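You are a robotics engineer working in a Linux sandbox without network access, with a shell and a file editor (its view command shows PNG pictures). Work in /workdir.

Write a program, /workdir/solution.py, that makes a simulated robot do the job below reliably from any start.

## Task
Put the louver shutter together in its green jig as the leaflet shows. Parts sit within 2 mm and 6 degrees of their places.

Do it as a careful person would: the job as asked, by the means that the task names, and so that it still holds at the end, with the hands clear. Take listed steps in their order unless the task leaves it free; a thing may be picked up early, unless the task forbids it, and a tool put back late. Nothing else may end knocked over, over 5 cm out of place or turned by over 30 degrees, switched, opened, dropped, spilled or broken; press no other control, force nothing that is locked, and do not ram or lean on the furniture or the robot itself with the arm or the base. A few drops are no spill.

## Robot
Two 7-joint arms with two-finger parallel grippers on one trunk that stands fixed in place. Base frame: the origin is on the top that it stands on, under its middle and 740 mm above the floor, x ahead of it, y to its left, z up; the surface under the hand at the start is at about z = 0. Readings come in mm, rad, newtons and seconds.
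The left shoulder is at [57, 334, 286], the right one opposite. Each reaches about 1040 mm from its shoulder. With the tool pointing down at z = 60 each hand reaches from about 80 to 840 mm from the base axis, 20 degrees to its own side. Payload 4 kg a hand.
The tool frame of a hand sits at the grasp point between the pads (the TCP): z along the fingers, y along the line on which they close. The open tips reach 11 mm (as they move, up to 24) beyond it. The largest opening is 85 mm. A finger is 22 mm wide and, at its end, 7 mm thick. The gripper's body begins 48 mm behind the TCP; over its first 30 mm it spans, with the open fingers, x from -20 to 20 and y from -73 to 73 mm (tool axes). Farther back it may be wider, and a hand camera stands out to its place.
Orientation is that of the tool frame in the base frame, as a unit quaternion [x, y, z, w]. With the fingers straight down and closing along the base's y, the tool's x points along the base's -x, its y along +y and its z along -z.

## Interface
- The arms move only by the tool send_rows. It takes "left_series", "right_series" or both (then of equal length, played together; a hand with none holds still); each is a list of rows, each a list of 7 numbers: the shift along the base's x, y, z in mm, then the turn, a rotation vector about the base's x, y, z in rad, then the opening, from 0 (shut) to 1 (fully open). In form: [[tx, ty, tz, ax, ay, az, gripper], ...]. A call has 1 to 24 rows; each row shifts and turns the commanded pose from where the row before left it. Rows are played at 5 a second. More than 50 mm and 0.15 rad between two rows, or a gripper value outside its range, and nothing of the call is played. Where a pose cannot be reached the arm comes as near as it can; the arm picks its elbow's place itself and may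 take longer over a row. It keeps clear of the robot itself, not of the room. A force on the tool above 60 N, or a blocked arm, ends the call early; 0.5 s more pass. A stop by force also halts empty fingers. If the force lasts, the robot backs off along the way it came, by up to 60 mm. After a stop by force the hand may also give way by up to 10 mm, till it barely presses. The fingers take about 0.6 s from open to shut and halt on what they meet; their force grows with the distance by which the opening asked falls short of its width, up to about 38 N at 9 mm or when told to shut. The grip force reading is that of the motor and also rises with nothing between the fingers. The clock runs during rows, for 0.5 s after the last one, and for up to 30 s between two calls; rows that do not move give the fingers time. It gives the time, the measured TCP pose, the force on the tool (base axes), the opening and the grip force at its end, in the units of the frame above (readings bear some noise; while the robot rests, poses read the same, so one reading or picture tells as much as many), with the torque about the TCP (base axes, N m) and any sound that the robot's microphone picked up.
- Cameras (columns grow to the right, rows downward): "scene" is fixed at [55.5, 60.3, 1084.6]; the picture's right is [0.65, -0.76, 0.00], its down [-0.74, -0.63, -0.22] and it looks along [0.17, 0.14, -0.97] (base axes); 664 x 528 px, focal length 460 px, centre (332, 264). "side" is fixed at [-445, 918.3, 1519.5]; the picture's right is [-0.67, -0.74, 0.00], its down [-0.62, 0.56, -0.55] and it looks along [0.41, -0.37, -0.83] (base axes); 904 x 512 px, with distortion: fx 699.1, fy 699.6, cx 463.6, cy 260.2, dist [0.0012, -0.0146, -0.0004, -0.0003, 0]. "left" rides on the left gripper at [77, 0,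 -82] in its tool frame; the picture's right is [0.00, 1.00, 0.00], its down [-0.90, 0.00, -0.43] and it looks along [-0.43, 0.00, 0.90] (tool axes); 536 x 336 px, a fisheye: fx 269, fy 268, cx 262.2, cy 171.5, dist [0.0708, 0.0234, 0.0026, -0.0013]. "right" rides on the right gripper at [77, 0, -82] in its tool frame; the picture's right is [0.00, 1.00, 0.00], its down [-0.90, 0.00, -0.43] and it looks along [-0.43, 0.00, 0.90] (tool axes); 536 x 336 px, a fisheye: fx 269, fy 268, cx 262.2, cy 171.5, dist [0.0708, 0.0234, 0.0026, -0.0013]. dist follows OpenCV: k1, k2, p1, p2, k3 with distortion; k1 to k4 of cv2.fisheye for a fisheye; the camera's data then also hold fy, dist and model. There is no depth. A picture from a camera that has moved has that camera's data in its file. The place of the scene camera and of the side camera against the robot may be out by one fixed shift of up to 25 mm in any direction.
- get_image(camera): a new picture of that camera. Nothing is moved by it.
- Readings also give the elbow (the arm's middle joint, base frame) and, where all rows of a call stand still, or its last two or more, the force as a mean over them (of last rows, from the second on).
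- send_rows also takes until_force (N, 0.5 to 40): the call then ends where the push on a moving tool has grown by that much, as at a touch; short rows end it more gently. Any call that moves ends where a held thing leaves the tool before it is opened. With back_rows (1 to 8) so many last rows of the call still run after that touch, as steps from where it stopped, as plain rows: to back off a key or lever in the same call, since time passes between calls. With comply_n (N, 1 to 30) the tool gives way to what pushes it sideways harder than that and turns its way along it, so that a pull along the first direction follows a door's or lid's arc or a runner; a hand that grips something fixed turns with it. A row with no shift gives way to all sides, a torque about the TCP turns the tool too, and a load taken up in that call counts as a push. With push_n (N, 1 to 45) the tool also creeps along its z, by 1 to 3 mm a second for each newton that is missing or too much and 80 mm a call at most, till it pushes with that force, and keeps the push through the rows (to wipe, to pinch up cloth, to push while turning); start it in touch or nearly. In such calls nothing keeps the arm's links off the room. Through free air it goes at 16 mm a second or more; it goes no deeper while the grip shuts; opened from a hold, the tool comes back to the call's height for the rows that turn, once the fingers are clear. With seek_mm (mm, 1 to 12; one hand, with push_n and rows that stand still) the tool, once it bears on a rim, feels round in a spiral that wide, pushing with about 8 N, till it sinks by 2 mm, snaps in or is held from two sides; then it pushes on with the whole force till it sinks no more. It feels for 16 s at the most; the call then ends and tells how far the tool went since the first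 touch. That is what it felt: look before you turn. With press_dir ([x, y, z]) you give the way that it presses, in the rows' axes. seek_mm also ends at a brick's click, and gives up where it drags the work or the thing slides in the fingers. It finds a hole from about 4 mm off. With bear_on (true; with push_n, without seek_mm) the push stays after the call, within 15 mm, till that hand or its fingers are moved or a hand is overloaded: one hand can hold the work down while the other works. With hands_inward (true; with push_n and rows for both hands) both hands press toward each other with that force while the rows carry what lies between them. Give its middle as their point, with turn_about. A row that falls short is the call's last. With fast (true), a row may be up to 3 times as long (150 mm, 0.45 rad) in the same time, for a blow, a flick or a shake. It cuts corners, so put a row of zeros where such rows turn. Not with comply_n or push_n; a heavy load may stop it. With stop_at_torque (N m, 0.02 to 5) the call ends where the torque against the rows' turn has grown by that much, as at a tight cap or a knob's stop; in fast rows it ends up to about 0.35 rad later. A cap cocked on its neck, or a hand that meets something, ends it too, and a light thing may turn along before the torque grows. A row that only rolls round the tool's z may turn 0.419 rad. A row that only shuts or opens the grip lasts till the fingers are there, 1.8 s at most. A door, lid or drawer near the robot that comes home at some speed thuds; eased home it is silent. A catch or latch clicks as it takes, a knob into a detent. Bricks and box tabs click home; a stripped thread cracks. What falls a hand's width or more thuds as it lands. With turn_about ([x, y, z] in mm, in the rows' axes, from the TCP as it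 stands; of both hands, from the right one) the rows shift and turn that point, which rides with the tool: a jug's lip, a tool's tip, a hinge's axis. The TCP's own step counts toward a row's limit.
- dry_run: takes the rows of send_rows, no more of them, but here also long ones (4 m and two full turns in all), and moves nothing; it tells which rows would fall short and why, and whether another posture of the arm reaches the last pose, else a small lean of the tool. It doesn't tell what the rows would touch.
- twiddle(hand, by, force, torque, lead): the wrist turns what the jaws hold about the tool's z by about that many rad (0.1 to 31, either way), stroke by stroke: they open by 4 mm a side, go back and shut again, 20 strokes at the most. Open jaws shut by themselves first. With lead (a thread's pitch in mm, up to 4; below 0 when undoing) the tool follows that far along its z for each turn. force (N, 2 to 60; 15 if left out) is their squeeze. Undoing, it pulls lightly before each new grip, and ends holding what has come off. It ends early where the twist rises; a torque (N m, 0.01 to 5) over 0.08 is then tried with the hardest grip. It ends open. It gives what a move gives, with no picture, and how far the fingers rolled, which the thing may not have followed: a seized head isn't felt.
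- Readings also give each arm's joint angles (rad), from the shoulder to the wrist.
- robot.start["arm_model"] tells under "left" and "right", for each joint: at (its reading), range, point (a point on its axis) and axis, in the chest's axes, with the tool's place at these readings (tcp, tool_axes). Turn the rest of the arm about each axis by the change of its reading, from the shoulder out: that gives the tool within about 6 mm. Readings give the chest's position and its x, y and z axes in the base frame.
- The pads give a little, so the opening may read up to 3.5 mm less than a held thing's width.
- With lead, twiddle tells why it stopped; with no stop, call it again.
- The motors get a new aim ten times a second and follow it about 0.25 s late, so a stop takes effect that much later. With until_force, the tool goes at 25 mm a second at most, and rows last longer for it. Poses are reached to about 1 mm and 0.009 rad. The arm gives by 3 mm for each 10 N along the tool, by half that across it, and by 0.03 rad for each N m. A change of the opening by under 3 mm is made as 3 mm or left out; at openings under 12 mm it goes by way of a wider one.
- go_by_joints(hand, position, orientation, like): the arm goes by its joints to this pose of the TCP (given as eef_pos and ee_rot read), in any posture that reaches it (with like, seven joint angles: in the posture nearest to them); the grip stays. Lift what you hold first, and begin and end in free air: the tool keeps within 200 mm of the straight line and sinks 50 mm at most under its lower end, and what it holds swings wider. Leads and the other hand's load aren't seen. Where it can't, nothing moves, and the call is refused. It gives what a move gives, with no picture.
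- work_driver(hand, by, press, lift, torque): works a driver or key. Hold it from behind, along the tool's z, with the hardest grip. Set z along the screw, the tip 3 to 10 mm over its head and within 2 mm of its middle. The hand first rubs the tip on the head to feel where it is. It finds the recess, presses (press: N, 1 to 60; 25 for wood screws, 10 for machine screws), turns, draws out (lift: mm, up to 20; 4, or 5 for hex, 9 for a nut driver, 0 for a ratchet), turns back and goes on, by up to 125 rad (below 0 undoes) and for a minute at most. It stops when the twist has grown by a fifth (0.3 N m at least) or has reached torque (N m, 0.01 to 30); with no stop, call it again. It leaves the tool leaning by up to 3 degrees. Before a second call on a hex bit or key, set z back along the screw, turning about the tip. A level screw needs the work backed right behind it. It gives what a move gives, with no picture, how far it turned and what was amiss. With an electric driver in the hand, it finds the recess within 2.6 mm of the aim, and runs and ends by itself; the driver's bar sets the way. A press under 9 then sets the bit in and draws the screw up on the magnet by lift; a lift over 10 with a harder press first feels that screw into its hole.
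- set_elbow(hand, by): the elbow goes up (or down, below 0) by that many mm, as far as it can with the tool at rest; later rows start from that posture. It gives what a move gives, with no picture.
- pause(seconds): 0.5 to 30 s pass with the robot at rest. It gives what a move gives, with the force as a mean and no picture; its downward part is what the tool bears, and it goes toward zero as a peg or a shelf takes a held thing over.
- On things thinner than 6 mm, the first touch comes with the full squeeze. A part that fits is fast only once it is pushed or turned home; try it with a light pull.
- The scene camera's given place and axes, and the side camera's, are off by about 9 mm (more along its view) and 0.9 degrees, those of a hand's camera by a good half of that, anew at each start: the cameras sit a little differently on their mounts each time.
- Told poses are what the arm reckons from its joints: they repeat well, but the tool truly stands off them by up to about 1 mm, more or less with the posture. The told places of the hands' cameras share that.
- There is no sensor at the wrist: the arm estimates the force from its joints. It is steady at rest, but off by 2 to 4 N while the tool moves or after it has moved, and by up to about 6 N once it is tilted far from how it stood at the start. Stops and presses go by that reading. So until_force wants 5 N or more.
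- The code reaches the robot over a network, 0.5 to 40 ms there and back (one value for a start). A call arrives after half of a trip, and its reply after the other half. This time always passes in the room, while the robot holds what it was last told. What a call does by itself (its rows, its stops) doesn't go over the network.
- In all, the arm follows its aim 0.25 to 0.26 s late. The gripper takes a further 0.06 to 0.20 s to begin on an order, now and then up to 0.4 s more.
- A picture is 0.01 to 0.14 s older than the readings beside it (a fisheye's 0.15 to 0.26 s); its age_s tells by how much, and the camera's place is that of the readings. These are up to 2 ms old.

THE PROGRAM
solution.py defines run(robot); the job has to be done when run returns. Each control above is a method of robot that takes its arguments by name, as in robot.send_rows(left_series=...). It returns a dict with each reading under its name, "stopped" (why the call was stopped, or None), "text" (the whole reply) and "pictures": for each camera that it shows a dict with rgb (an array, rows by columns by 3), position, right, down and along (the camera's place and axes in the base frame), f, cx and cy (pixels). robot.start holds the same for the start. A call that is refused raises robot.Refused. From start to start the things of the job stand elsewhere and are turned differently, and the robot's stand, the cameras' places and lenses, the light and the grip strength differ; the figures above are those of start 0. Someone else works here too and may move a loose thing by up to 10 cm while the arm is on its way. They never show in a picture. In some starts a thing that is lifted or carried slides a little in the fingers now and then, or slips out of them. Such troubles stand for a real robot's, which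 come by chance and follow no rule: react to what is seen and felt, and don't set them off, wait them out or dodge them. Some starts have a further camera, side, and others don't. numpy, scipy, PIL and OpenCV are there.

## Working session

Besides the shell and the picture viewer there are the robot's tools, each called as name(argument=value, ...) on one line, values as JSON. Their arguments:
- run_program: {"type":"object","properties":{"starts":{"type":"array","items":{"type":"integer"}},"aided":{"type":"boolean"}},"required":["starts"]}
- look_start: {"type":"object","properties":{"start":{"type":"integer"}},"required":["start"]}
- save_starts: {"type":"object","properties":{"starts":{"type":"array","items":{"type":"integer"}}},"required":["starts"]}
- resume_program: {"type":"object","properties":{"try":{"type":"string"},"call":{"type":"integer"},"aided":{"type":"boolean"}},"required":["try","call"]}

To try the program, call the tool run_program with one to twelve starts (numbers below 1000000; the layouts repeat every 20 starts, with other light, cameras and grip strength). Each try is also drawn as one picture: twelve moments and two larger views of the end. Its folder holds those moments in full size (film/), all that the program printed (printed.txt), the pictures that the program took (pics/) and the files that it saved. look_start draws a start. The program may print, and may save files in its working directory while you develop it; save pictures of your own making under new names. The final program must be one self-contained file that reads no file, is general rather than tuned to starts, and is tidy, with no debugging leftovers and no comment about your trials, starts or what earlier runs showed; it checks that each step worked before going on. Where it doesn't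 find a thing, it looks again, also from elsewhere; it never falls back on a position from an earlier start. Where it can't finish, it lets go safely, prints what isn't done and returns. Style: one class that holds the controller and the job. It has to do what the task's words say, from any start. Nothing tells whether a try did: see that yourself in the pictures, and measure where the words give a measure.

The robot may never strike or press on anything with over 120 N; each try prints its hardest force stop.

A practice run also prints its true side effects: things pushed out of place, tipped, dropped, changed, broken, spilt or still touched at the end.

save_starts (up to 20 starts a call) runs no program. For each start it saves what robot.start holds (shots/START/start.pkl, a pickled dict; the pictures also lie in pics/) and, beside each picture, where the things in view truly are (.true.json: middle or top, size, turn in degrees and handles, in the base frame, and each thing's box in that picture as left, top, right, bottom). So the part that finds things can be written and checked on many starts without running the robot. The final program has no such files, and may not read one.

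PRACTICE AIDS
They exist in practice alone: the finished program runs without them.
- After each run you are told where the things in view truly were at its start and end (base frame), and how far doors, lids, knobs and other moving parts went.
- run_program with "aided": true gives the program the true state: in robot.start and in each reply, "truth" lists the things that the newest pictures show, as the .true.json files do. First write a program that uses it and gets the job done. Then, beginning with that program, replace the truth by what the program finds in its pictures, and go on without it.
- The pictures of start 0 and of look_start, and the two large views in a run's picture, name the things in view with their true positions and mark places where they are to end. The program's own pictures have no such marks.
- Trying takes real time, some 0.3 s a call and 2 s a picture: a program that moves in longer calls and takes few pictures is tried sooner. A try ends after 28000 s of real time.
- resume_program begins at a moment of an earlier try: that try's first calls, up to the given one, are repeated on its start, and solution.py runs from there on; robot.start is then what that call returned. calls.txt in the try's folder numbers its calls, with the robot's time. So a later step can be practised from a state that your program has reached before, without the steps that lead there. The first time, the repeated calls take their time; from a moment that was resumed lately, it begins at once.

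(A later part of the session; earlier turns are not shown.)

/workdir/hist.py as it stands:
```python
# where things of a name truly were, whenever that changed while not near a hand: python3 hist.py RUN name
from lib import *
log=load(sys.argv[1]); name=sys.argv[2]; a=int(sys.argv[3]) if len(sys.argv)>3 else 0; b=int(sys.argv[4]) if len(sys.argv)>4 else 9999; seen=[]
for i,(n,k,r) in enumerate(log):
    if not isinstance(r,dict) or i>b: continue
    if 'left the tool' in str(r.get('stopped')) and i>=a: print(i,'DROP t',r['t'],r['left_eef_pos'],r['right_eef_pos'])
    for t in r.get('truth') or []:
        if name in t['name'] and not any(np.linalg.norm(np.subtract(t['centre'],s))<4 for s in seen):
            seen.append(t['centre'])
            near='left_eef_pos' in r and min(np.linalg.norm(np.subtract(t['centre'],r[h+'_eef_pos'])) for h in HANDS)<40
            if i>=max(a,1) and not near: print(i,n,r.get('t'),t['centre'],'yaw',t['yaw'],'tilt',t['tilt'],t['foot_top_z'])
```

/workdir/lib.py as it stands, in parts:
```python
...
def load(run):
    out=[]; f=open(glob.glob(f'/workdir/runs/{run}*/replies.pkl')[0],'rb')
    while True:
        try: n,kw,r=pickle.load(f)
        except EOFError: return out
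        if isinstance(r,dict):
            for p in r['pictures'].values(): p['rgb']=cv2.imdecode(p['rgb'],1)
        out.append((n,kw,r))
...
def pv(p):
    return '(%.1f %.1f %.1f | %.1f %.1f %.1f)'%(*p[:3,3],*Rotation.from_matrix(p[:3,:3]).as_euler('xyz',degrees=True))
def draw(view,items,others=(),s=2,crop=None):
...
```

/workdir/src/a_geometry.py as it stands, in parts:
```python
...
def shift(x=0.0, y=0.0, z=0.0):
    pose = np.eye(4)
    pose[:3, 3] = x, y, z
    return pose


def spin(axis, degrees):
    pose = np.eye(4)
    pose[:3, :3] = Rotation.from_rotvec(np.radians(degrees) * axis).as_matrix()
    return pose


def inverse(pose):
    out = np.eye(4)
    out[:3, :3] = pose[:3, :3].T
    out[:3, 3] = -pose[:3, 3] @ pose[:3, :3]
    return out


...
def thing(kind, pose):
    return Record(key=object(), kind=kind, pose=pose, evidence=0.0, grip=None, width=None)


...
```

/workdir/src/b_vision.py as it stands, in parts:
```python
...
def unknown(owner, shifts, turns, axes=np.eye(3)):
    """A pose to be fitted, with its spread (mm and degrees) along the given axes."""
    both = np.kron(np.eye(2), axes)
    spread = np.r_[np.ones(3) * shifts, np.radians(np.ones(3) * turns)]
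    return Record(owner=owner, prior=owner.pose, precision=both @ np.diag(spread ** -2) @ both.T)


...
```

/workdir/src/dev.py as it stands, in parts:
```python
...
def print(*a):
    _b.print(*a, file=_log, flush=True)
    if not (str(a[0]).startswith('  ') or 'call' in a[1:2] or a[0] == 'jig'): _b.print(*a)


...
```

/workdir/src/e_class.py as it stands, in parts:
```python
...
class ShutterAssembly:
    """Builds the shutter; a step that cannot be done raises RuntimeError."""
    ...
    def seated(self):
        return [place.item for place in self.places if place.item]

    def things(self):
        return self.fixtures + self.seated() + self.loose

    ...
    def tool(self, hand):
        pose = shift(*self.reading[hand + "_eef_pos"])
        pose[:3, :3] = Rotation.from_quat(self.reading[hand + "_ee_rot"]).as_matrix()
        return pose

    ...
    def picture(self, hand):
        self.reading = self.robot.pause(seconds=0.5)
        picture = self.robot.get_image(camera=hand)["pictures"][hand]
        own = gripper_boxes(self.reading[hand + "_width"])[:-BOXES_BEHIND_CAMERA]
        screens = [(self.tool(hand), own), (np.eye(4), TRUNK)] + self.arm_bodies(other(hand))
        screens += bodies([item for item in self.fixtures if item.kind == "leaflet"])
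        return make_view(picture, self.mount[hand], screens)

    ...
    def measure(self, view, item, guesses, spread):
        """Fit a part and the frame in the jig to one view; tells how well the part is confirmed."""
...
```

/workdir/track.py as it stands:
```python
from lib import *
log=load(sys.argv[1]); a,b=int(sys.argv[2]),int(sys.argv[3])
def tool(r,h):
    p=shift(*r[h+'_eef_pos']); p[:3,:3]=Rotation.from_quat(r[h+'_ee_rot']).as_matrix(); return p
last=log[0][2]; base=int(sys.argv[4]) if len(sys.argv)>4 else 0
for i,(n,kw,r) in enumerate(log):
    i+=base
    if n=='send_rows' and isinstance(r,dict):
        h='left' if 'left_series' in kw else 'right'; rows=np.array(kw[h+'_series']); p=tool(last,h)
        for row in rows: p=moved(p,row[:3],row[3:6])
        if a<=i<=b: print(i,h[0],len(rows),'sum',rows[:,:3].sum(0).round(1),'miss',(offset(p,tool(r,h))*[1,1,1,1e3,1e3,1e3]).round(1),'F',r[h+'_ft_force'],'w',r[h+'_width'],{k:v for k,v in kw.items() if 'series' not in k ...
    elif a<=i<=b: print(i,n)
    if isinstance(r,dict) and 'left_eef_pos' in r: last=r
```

```bash
cd /workdir && grep -A22 "^slat 5 call" runs/021_start1/log.txt | grep -v elbow| cut -c1-150; python3 hist.py 021_start1 slat 440 490; sed -n 1,3p track.py; python3 - <<'E'
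from lib import *
log=load('021_start1')
for i in range(462,482):
    n,k,r=log[i]
    if 'left_eef_pos' in r:
        t=[t for t in r.get('truth') or [] if 'slat' in t['name'] and 60<t['centre'][1]<125]
        print(i,n,len(k.get('left_series',[])),r['left_eef_pos'],r['left_width'],r['left_ft_force'],[(x['centre'],x['yaw'],x['tilt']) for x in t])
E
```

```text
slat 5 call 429 left direct cost 0.2 0.1 0.1 grip (3.8 0.0 25.8 | 180.0 9.0 -0.0) 15.6 15.6 4 cpu 0.0
  look 0.89 (300.8 -132.7 22.1 | -0.0 -0.0 0.0) moved [-0.8 -0.3 -0. ] true-est [ 1.2  0.7 -0.1] tilt 90
  gripped 5.9 22.8 [-0.6, 0.9, -0.1] (-0.0 -1.0 0.1 | -0.2 0.2 0.2)
  in hand 0.85 (0.2 0.8 -0.7 | -0.6 0.6 -0.2) 5.9 true-est [1.3 0.1 0.1] tilt 51
  insert (-0.8 -0.8 36.2 | -0.2 2.9 0.0) -> (-1.5 -0.1 31.7 | -0.2 2.9 0.0) [0.4, 0.9, 3.6]
  insert (1.0 -0.5 31.7 | -0.2 2.8 0.1) -> (0.3 -0.0 21.6 | -0.2 2.9 0.1) [-0.1, 0.6, 4.4]
  insert (0.1 0.0 21.2 | 0.2 0.3 -0.0) -> (-0.1 0.3 4.5 | 0.2 0.3 -0.0) [0.8, 2.1, 3.7]
  confirm 0.82 (-0.1 -0.8 -1.2 | -1.0 -0.2 -0.1) true-est [1.1 0.1 1.7] tilt 50
slat 6 call 455 left direct cost 1.0 0.1 0.9 grip (3.8 0.0 25.8 | 180.0 9.0 -0.0) 15.6 15.6 14 cpu 0.2
  look 0.85 (301.0 -104.8 22.1 | -0.0 -0.0 0.0) moved [-0.5 -0.5 -0. ] true-est [ 1.   0.8 -0.1] tilt 90
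  gripped 5.9 22.5 [0.5, 2.0, 0.2] (-0.3 0.2 0.6 | 0.0 0.1 0.2)
  in hand 0.73 (0.3 0.6 -0.7 | 0.0 0.5 -0.1) 5.9 true-est [ 1.3 -0.2  1.3] tilt 49
  insert (-0.5 -0.3 35.6 | -0.2 3.0 -0.1) -> (-0.8 -0.2 31.0 | -0.2 3.0 -0.1) [0.2, 2.3, 3.2]
  insert (1.4 -0.4 31.6 | -0.2 3.0 -0.1) -> (-0.3 -0.1 23.5 | -0.2 2.9 -0.1) [-3.7, 1.6, 6.7]
  insert (0.7 0.0 22.6 | 0.0 -0.1 0.0) -> (1.2 0.6 15.5 | 0.1 -0.5 0.0) [0.3, 0.1, 6.0]
  confirm 0.18 (-1.1 -0.2 12.0 | 0.0 -1.9 -2.6) true-est [4.2 0.9 0.5] tilt 48
slat 6: it is not in its place
MISHAP at call 481 left (340.5 62.6 100.2 | -179.7 -0.1 2.7) {'slat'}
   seen slat (302.1 -76.4 22.0 | -0.0 0.0 0.2) [0.7]
  found slat (302.1 -76.4 22.0 | -0.0 0.0 0.2) 0.7 True
slat 6 call 505 right direct cost 1.3 0.1 1.2 grip (5.9 -0.0 26.3 | 180.0 14.0 -0.0) 15.6 15.6 14 cpu 0.2
from lib import *
log=load(sys.argv[1]); a,b=int(sys.argv[2]),int(sys.argv[3])
def tool(r,h):Traceback (most recent call last):
  File "<stdin>", line 4, in <module>
IndexError: list index out of range
```

```bash
cd /workdir && ls -la runs/021_start1/ | head -40 | cut -c24-; ls -d runs/021_start1*; ls runs/021_start1/pics | tail -5; df -h /workdir | tail -1; du -sh runs
```

```text
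nt     4096 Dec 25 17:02 .
nt     4096 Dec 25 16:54 ..
nt    11803 Jan  1  1970 calls.txt
nt     4096 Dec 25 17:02 film
nt  1436347 Jan  1  1970 film.png
nt    14393 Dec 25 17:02 log.txt
nt     4096 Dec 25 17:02 pics
nt      821 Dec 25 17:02 printed.txt
nt 21871086 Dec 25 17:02 replies.pkl
nt    70217 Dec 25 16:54 solution.py
nt     9821 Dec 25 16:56 state_062.pkl
nt     9966 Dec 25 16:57 state_096.pkl
nt    10125 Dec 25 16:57 state_117.pkl
nt    10284 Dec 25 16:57 state_149.pkl
nt    10443 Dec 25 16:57 state_174.pkl
nt    10616 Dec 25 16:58 state_202.pkl
nt    10782 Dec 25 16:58 state_225.pkl
nt    10862 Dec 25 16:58 state_249.pkl
nt    10953 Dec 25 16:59 state_269.pkl
nt    11119 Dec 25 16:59 state_313.pkl
nt    11240 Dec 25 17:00 state_353.pkl
nt    11406 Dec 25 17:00 state_382.pkl
nt    11572 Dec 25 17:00 state_429.pkl
nt    11723 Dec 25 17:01 state_455.pkl
nt    11523 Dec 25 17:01 state_481.pkl
nt    11914 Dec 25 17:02 state_542.pkl
nt    11914 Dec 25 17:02 state_545.pkl
nt    11914 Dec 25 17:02 state_548.pkl
nt    11914 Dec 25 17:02 state_551.pkl
nt    11914 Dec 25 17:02 state_554.pkl
runs/021_start1
runs/021_start10
runs/021_start12
564_right.png
573_right.json
573_right.png
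582_right.json
582_right.png
/dev/vda        252G  2.6G   79G   4% /
793M	runs
```

```bash
cd /workdir && sed -i 's#glob.glob(f./workdir/runs/{run}\*/replies.pkl.)\[0\]#sorted(glob.glob(f"/workdir/runs/{run}*/replies.pkl"),key=lambda p:(len(p),p))[0]#' lib.py && grep -n "replies" lib.py; python3 - <<'E'
from lib import *
log=load('021_start1')
for i in range(464,482):
    n,k,r=log[i]
    if 'left_eef_pos' in r:
        t=[t for t in r.get('truth') or [] if 'slat' in t['name'] and 60<t['centre'][1]<125]
        print(i,n,len(k.get('left_series',[])),r['left_eef_pos'],r['left_width'],r['left_ft_force'],[(x['centre'],x['yaw'],x['tilt']) for x in t])
E
```

```text
6:    out=[]; f=open(sorted(glob.glob(f"/workdir/runs/{run}*/replies.pkl"),key=lambda p:(len(p),p))[0],'rb')
464 pause 0 [341.1, 64.5, 84.1] 5.9 [0.8, 3.7, 3.4] [([339.0, 81.0, 65.0], -90.0, 49)]
466 send_rows 1 [340.7, 71.5, 75.4] 5.9 [-0.6, 3.2, 3.9] [([338.0, 88.0, 57.0], -90.0, 49)]
467 send_rows 2 [341.2, 71.1, 74.6] 5.9 [-0.6, 2.9, 3.6] [([338.0, 88.0, 56.0], -87.0, 49)]
468 send_rows 2 [340.9, 71.2, 75.0] 5.9 [-0.6, 2.4, 2.9] [([337.0, 88.0, 56.0], -87.0, 50)]
469 send_rows 4 [340.6, 74.2, 71.5] 5.9 [0.2, 2.3, 3.2] [([337.0, 91.0, 53.0], -87.0, 50)]
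470 send_rows 2 [342.8, 73.7, 71.8] 5.9 [-0.6, 2.6, 3.7] [([339.0, 91.0, 53.0], -87.0, 50)]
471 send_rows 8 [341.1, 79.1, 65.8] 5.9 [-3.7, 1.6, 6.7] [([338.0, 95.0, 47.0], -95.0, 50)]
472 send_rows 2 [341.7, 80.1, 63.9] 5.9 [1.6, 1.1, 3.5] [([340.0, 97.0, 46.0], -100.0, 50)]
473 send_rows 2 [339.8, 79.3, 66.6] 5.9 [1.0, 1.0, 3.3] [([338.0, 96.0, 48.0], -100.0, 50)]
474 send_rows 2 [339.5, 79.2, 65.5] 5.9 [0.8, 1.2, 3.6] [([338.0, 96.0, 47.0], -100.0, 50)]
475 send_rows 2 [340.7, 79.6, 65.3] 5.9 [0.4, 0.9, 3.6] [([339.0, 96.0, 47.0], -100.0, 50)]
476 send_rows 7 [341.1, 84.5, 60.2] 5.9 [0.3, 0.1, 6.0] [([340.0, 101.0, 42.0], -106.0, 50)]
477 send_rows 3 [341.4, 84.6, 59.1] 16.1 [1.7, 1.3, 3.4] [([340.0, 104.0, 38.0], -110.0, 48)]
478 send_rows 3 [340.4, 62.6, 85.4] 16.1 [1.2, 1.8, 2.8] [([340.0, 104.0, 38.0], -110.0, 48)]
479 send_rows 8 [340.2, 62.9, 100.2] 16.1 [-0.1, 2.4, -0.8] [([340.0, 104.0, 38.0], -110.0, 48)]
480 pause 0 [340.5, 62.6, 100.2] 16.1 [0.0, 2.1, -0.8] [([340.0, 104.0, 38.0], -110.0, 48)]
```

```bash
cd /workdir && python3 - <<'E'
from lib import *
log=load('021_start1'); G=spin(X,40)[:3,:3]
for a,b in ((436,452),(464,479)):
  for i in range(a,b):
    n,k,r=log[i]
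    if 'left_eef_pos' in r:
        print(i,n[:5],len(k.get('left_series',[])),'z',r['left_eef_pos'][2],'F',(np.array(r['left_ft_force'])@G).round(1),'T',(np.array(r['left_torque'])@G).round(2), r['left_width'])
  print()
E
grep -h "insert" runs/021_start1/log.txt | sed -n 9,40p | cut -c1-120 | head -0; grep -B1 -A12 "^slat 2 call" runs/021_start1/log.txt | grep -v elbow | cut -c1-130;  grep -A16 "^slat 4 call" runs/021_start1/log.txt | grep -v elbow | cut -c1-130
```

```text
436 send_ 3 z 86.6 F [ 0.4  1.  -1.6] T [-0.29 -0.13 -0.03] 5.9
437 send_ 11 z 83.2 F [0.4 4.8 0.8] T [-0.79 -0.11  0.15] 5.9
438 pause 0 z 83.7 F [0.4 4.7 0.9] T [-0.77 -0.13  0.13] 5.9
440 send_ 1 z 75.7 F [0.  4.1 1. ] T [-0.74 -0.11  0.2 ] 5.9
441 send_ 2 z 75.6 F [-0.5  4.1  0.5] T [-0.77 -0.23  0.09] 5.9
442 send_ 2 z 73.9 F [0.4 3.4 0.9] T [-0.65 -0.21  0.08] 5.9
443 send_ 2 z 75.0 F [-0.7  3.   0.9] T [-0.54 -0.33  0.03] 5.9
444 send_ 2 z 74.8 F [-0.3  3.4  1.2] T [-0.61 -0.22  0.03] 5.9
445 send_ 5 z 71.8 F [0.4 3.  2.2] T [-0.41 -0.07  0.14] 5.9
446 send_ 2 z 71.5 F [-2.4  3.1  3.3] T [-0.41 -0.21  0.07] 5.9
447 send_ 2 z 71.5 F [-0.3  2.9  2.1] T [-0.37 -0.19  0.05] 5.9
448 send_ 8 z 64.1 F [-0.1  3.3  3. ] T [-0.35 -0.28  0.23] 5.9
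449 send_ 2 z 63.8 F [0.2 3.8 1.4] T [-0.45 -0.13  0.13] 5.9
450 send_ 14 z 51.2 F [0.8 4.  1.5] T [-0.52  0.    0.21] 5.9
451 send_ 3 z 51.2 F [0.9 3.6 1.6] T [-0.51  0.02  0.18] 16.1

464 pause 0 z 84.1 F [0.8 5.  0.2] T [-0.97  0.15  0.11] 5.9
466 send_ 1 z 75.4 F [-0.6  5.   0.9] T [-0.86 -0.04  0.23] 5.9
467 send_ 2 z 74.6 F [-0.6  4.5  0.9] T [-0.87 -0.17  0.13] 5.9
468 send_ 2 z 75.0 F [-0.6  3.7  0.7] T [-0.68 -0.13  0.14] 5.9
469 send_ 4 z 71.5 F [0.2 3.8 1. ] T [-0.75 -0.05  0.19] 5.9
470 send_ 2 z 71.8 F [-0.6  4.4  1.2] T [-0.86 -0.07  0.16] 5.9
471 send_ 8 z 65.8 F [-3.7  5.5  4.1] T [-0.63 -0.02  0.47] 5.9
472 send_ 2 z 63.9 F [1.6 3.1 2. ] T [-0.62  0.14  0.08] 5.9
473 send_ 2 z 66.6 F [1.  2.9 1.9] T [-0.58  0.01  0.01] 5.9
474 send_ 2 z 65.5 F [0.8 3.2 2. ] T [-0.64  0.04  0.03] 5.9
475 send_ 2 z 65.3 F [0.4 3.  2.2] T [-0.65 -0.05  0.07] 5.9
476 send_ 7 z 60.2 F [0.3 3.9 4.5] T [-0.58  0.02  0.31] 5.9
477 send_ 3 z 59.1 F [1.7 3.2 1.8] T [-0.57  0.22  0.25] 16.1
478 send_ 3 z 85.4 F [1.2 3.2 1. ] T [-0.65  0.04 -0.07] 16.1

  confirm 0.81 (-0.1 -0.5 -1.0 | -1.0 -0.0 0.1) 
slat 2 call 313 left direct cost 0.1 0.1 0.0 grip (3.8 0.0 25.8 | 180.0 9.0 -0.0) 15.6 15.6 4 cpu 0.0
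  look 0.83 (301.0 -216.6 22.1 | -0.0 -0.0 -0.0) moved [-0.7 -0.3 -0. ] true-est [ 0.9  0.6 -0.1] tilt 90
  gripped 5.9 23.1 [0.1, 1.1, 0.1] (0.7 0.4 0.6 | -0.2 0.1 -0.1)
  in hand 0.84 (-0.5 0.7 -0.1 | 0.4 0.5 -0.1) 5.9 true-est [0.8 0.5 0.7] tilt 49
  insert (-0.6 -0.9 37.0 | -0.2 2.8 -0.0) -> (-0.5 -0.1 30.7 | -0.2 2.8 0.1) [0.8, 1.3, 5.9]
  insert (1.1 -0.2 31.0 | -0.2 2.9 0.1) -> (-0.1 -0.3 23.0 | -0.2 2.8 0.1) [-4.7, 0.6, 7.7]
   [332] stopped in row 14 (left hand): the force on the tool changed by as much as was asked; the 
  insert (-0.3 -0.2 22.6 | -0.2 -0.1 -0.2) -> (-1.2 -0.1 10.8 | -0.1 0.2 -0.1) [0.3, 1.2, 2.4]
  in hand 0.8 (-0.1 -0.1 0.7 | 0.0 -10.5 -0.1) 5.9 true-est [ 2.3 -0.3  1.3] tilt 50
  insert (0.6 -0.5 37.8 | -0.1 -3.2 0.1) -> (0.1 -0.5 31.3 | -0.1 -3.2 0.1) [-0.4, 1.3, 2.4]
  insert (-1.3 -0.2 30.7 | -0.1 -3.3 -0.1) -> (-1.8 0.2 21.8 | -0.1 -3.2 0.1) [-0.4, 1.0, 3.1]
  insert (-0.6 0.0 22.2 | -0.0 0.2 0.0) -> (-0.5 0.0 4.7 | -0.0 0.2 -0.1) [-5.1, -0.1, 5.1]
  confirm 0.81 (-0.3 -0.8 -1.2 | -1.0 -0.2 -0.2) true-est [1.3 0.9 1.1] tilt 50
slat 4 call 382 left direct cost 0.1 0.1 0.0 grip (3.8 0.0 25.8 | 180.0 9.0 -0.0) 15.6 15.6 4 cpu 0.0
  look 0.86 (300.8 -160.5 22.1 | -0.0 -0.0 0.0) moved [-0.8 -0.1 -0. ] true-est [ 1.2  0.5 -0.1] tilt 90
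  gripped 5.9 22.7 [0.4, 0.8, 0.8] (0.3 -0.2 -0.4 | 0.1 0.1 0.1)
  in hand 0.8 (-0.5 0.9 -1.1 | -0.3 0.8 -0.3) 5.9 true-est [0.9 0.4 0.8] tilt 50
  insert (-0.6 -0.0 33.8 | -0.2 3.1 -0.1) -> (-0.1 -0.1 31.6 | -0.2 3.2 -0.0) [-0.1, 1.2, 4.5]
  insert (1.1 -0.1 31.6 | -0.1 3.1 -0.0) -> (-0.1 -0.0 24.2 | 0.0 3.1 -0.2) [-3.7, 0.3, 8.5]
   [408] stopped in row 15 (left hand): the force on the tool changed by as much as was asked; the 
  insert (0.3 -0.4 24.0 | -0.2 0.0 0.4) -> (-1.3 0.5 11.8 | 0.1 0.1 0.3) [-0.9, 1.9, 2.2]
  in hand 0.85 (0.2 -0.0 0.5 | 0.4 -9.9 -0.1) 5.9 true-est [ 2.3 -0.3  1.7] tilt 49
  insert (-0.2 -0.0 36.5 | 0.2 -2.8 -0.1) -> (0.4 -0.3 32.0 | 0.2 -2.8 0.0) [0.4, 1.0, 4.2]
  insert (-1.3 -0.1 31.9 | 0.2 -2.8 0.0) -> (-1.1 0.1 21.7 | 0.5 -3.5 -0.1) [1.0, 0.8, 4.5]
  insert (-0.5 -0.2 21.7 | -0.0 -0.1 0.1) -> (-0.9 -0.1 5.4 | 0.1 -0.2 0.0) [-3.1, 3.1, 7.4]
  confirm 0.82 (-0.3 -0.7 -0.7 | -1.1 -0.2 0.0) true-est [1.3 0.1 1.3] tilt 50
slat 5 call 429 left direct cost 0.2 0.1 0.1 grip (3.8 0.0 25.8 | 180.0 9.0 -0.0) 15.6 15.6 4 cpu 0.0
  look 0.89 (300.8 -132.7 22.1 | -0.0 -0.0 0.0) moved [-0.8 -0.3 -0. ] true-est [ 1.2  0.7 -0.1] tilt 90
  gripped 5.9 22.8 [-0.6, 0.9, -0.1] (-0.0 -1.0 0.1 | -0.2 0.2 0.2)
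  in hand 0.85 (0.2 0.8 -0.7 | -0.6 0.6 -0.2) 5.9 true-est [1.3 0.1 0.1] tilt 51
```

```bash
cd /workdir && grep -h -A1 "^slat" runs/01[689]*/printed.txt | grep look | cut -c1-100; grep -h "in hand.*tilt [45]" runs/01[689]*/printed.txt | cut -c1-110; cat > one.py <<'E'
# rebuild the job and a view at one picture of a run
from lib import *
def at(run,call):
    log=load(run); d=sorted(glob.glob(f'runs/{run}*/'),key=len)[0]
    f=[f for f in sorted(glob.glob(d+'state_*.pkl')) if int(f[-7:-4])<=call][-1]
    job=ShutterAssembly.__new__(ShutterAssembly); vars(job).update(pickle.load(open(f,'rb')))
    class R:
        def pause(s,**k): return log[s.i-1][2]
        def get_image(s,**k): return log[s.i][2]
        def true(s,i): return ''
    job.robot=R()
    def view(i):
        assert log[i][0]=='get_image',[j for j in range(max(i-15,0),min(i+15,len(log))) if log[j][0]=='get_image']
        job.robot.i=i; return job.picture(log[i][1]['camera'])
    return job,log,view
E
python3 - <<'E'
from one import *
job,log,view=at('021_start1',465); v=view(465); tool=job.tool('left')
it=thing('slat',tool@inverse(shift(3.8,0,25.8)@spin(Y,9)@spin(X,180))); job.loose=[l for l in job.loose]
print(job.measure(v,it,[it.pose],unknown(it,(2,1,3),(1,3,1),tool[:3,:3])),pv(it.pose))
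its=[it,job.jig]+job.seated()
a=draw(v,its,job.things(),4); b=cv2.resize(v.rgb[...,::-1].astype(np.uint8),None,fx=4,fy=4,interpolation=cv2.INTER_CUBIC)
cv2.imwrite('v/out.png',np.hstack([a[250:1344,750:1400],b[250:1344,750:1400]]))
E
```

```text
  look 0.84 (302.0 -253.6 22.1 | 0.0 -0.0 -0.0) moved [ 0.1  0.7 -0. ]
  look 0.83 (301.8 -225.8 22.1 | 0.0 -0.0 -0.0) moved [-0.   0.5 -0. ]
  look 0.79 (302.3 -394.5 22.1 | 0.0 -0.0 -0.1) moved [-0.1 -0.2 -0. ]
  look 0.82 (301.9 -366.5 22.1 | 0.0 -0.0 -0.0) moved [-0.4 -0.1  0. ]
  look 0.81 (302.0 -338.7 22.1 | 0.0 -0.0 0.1) moved [-0.2 -0.3 -0. ]
  look 0.85 (301.9 -310.6 22.1 | 0.0 -0.0 -0.0) moved [-0.2 -0.2 -0. ]
  look 0.85 (302.1 -310.6 22.1 | 0.0 -0.0 0.1) moved [ 0.  -0.3 -0. ]
  look 0.87 (302.0 -282.5 22.1 | 0.0 -0.0 0.0) moved [-0.  -0.1 -0. ]
  look 0.84 (301.9 -254.7 22.1 | 0.0 -0.0 0.1) moved [ 0.  -0.3  0. ]
  look 0.77 (302.0 -226.6 22.1 | 0.0 -0.0 -0.0) moved [ 0.2 -0.2  0. ]
  in hand 0.86 (-1.4 -0.7 0.9 | 1.2 0.1 -0.2) 6.0 true-est [ 0.4  0.6 -1.1] tilt 49
  in hand 0.85 (-0.1 -1.1 0.1 | 0.9 0.6 -0.2) 6.0 true-est [ 0.7  0.1 -0.3] tilt 49
  in hand 0.84 (-0.2 -0.8 -0.1 | 1.0 0.2 -0.2) 6.0 true-est [ 0.1 -0.   0.2] tilt 49
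  in hand 0.72 (-0.2 -0.1 2.0 | 0.7 -1.2 -0.2) 6.0 true-est [ 0.2  0.5 -1.9] tilt 47
0.7311702309937804 (337.7 82.0 64.2 | 40.2 0.4 0.0)
```

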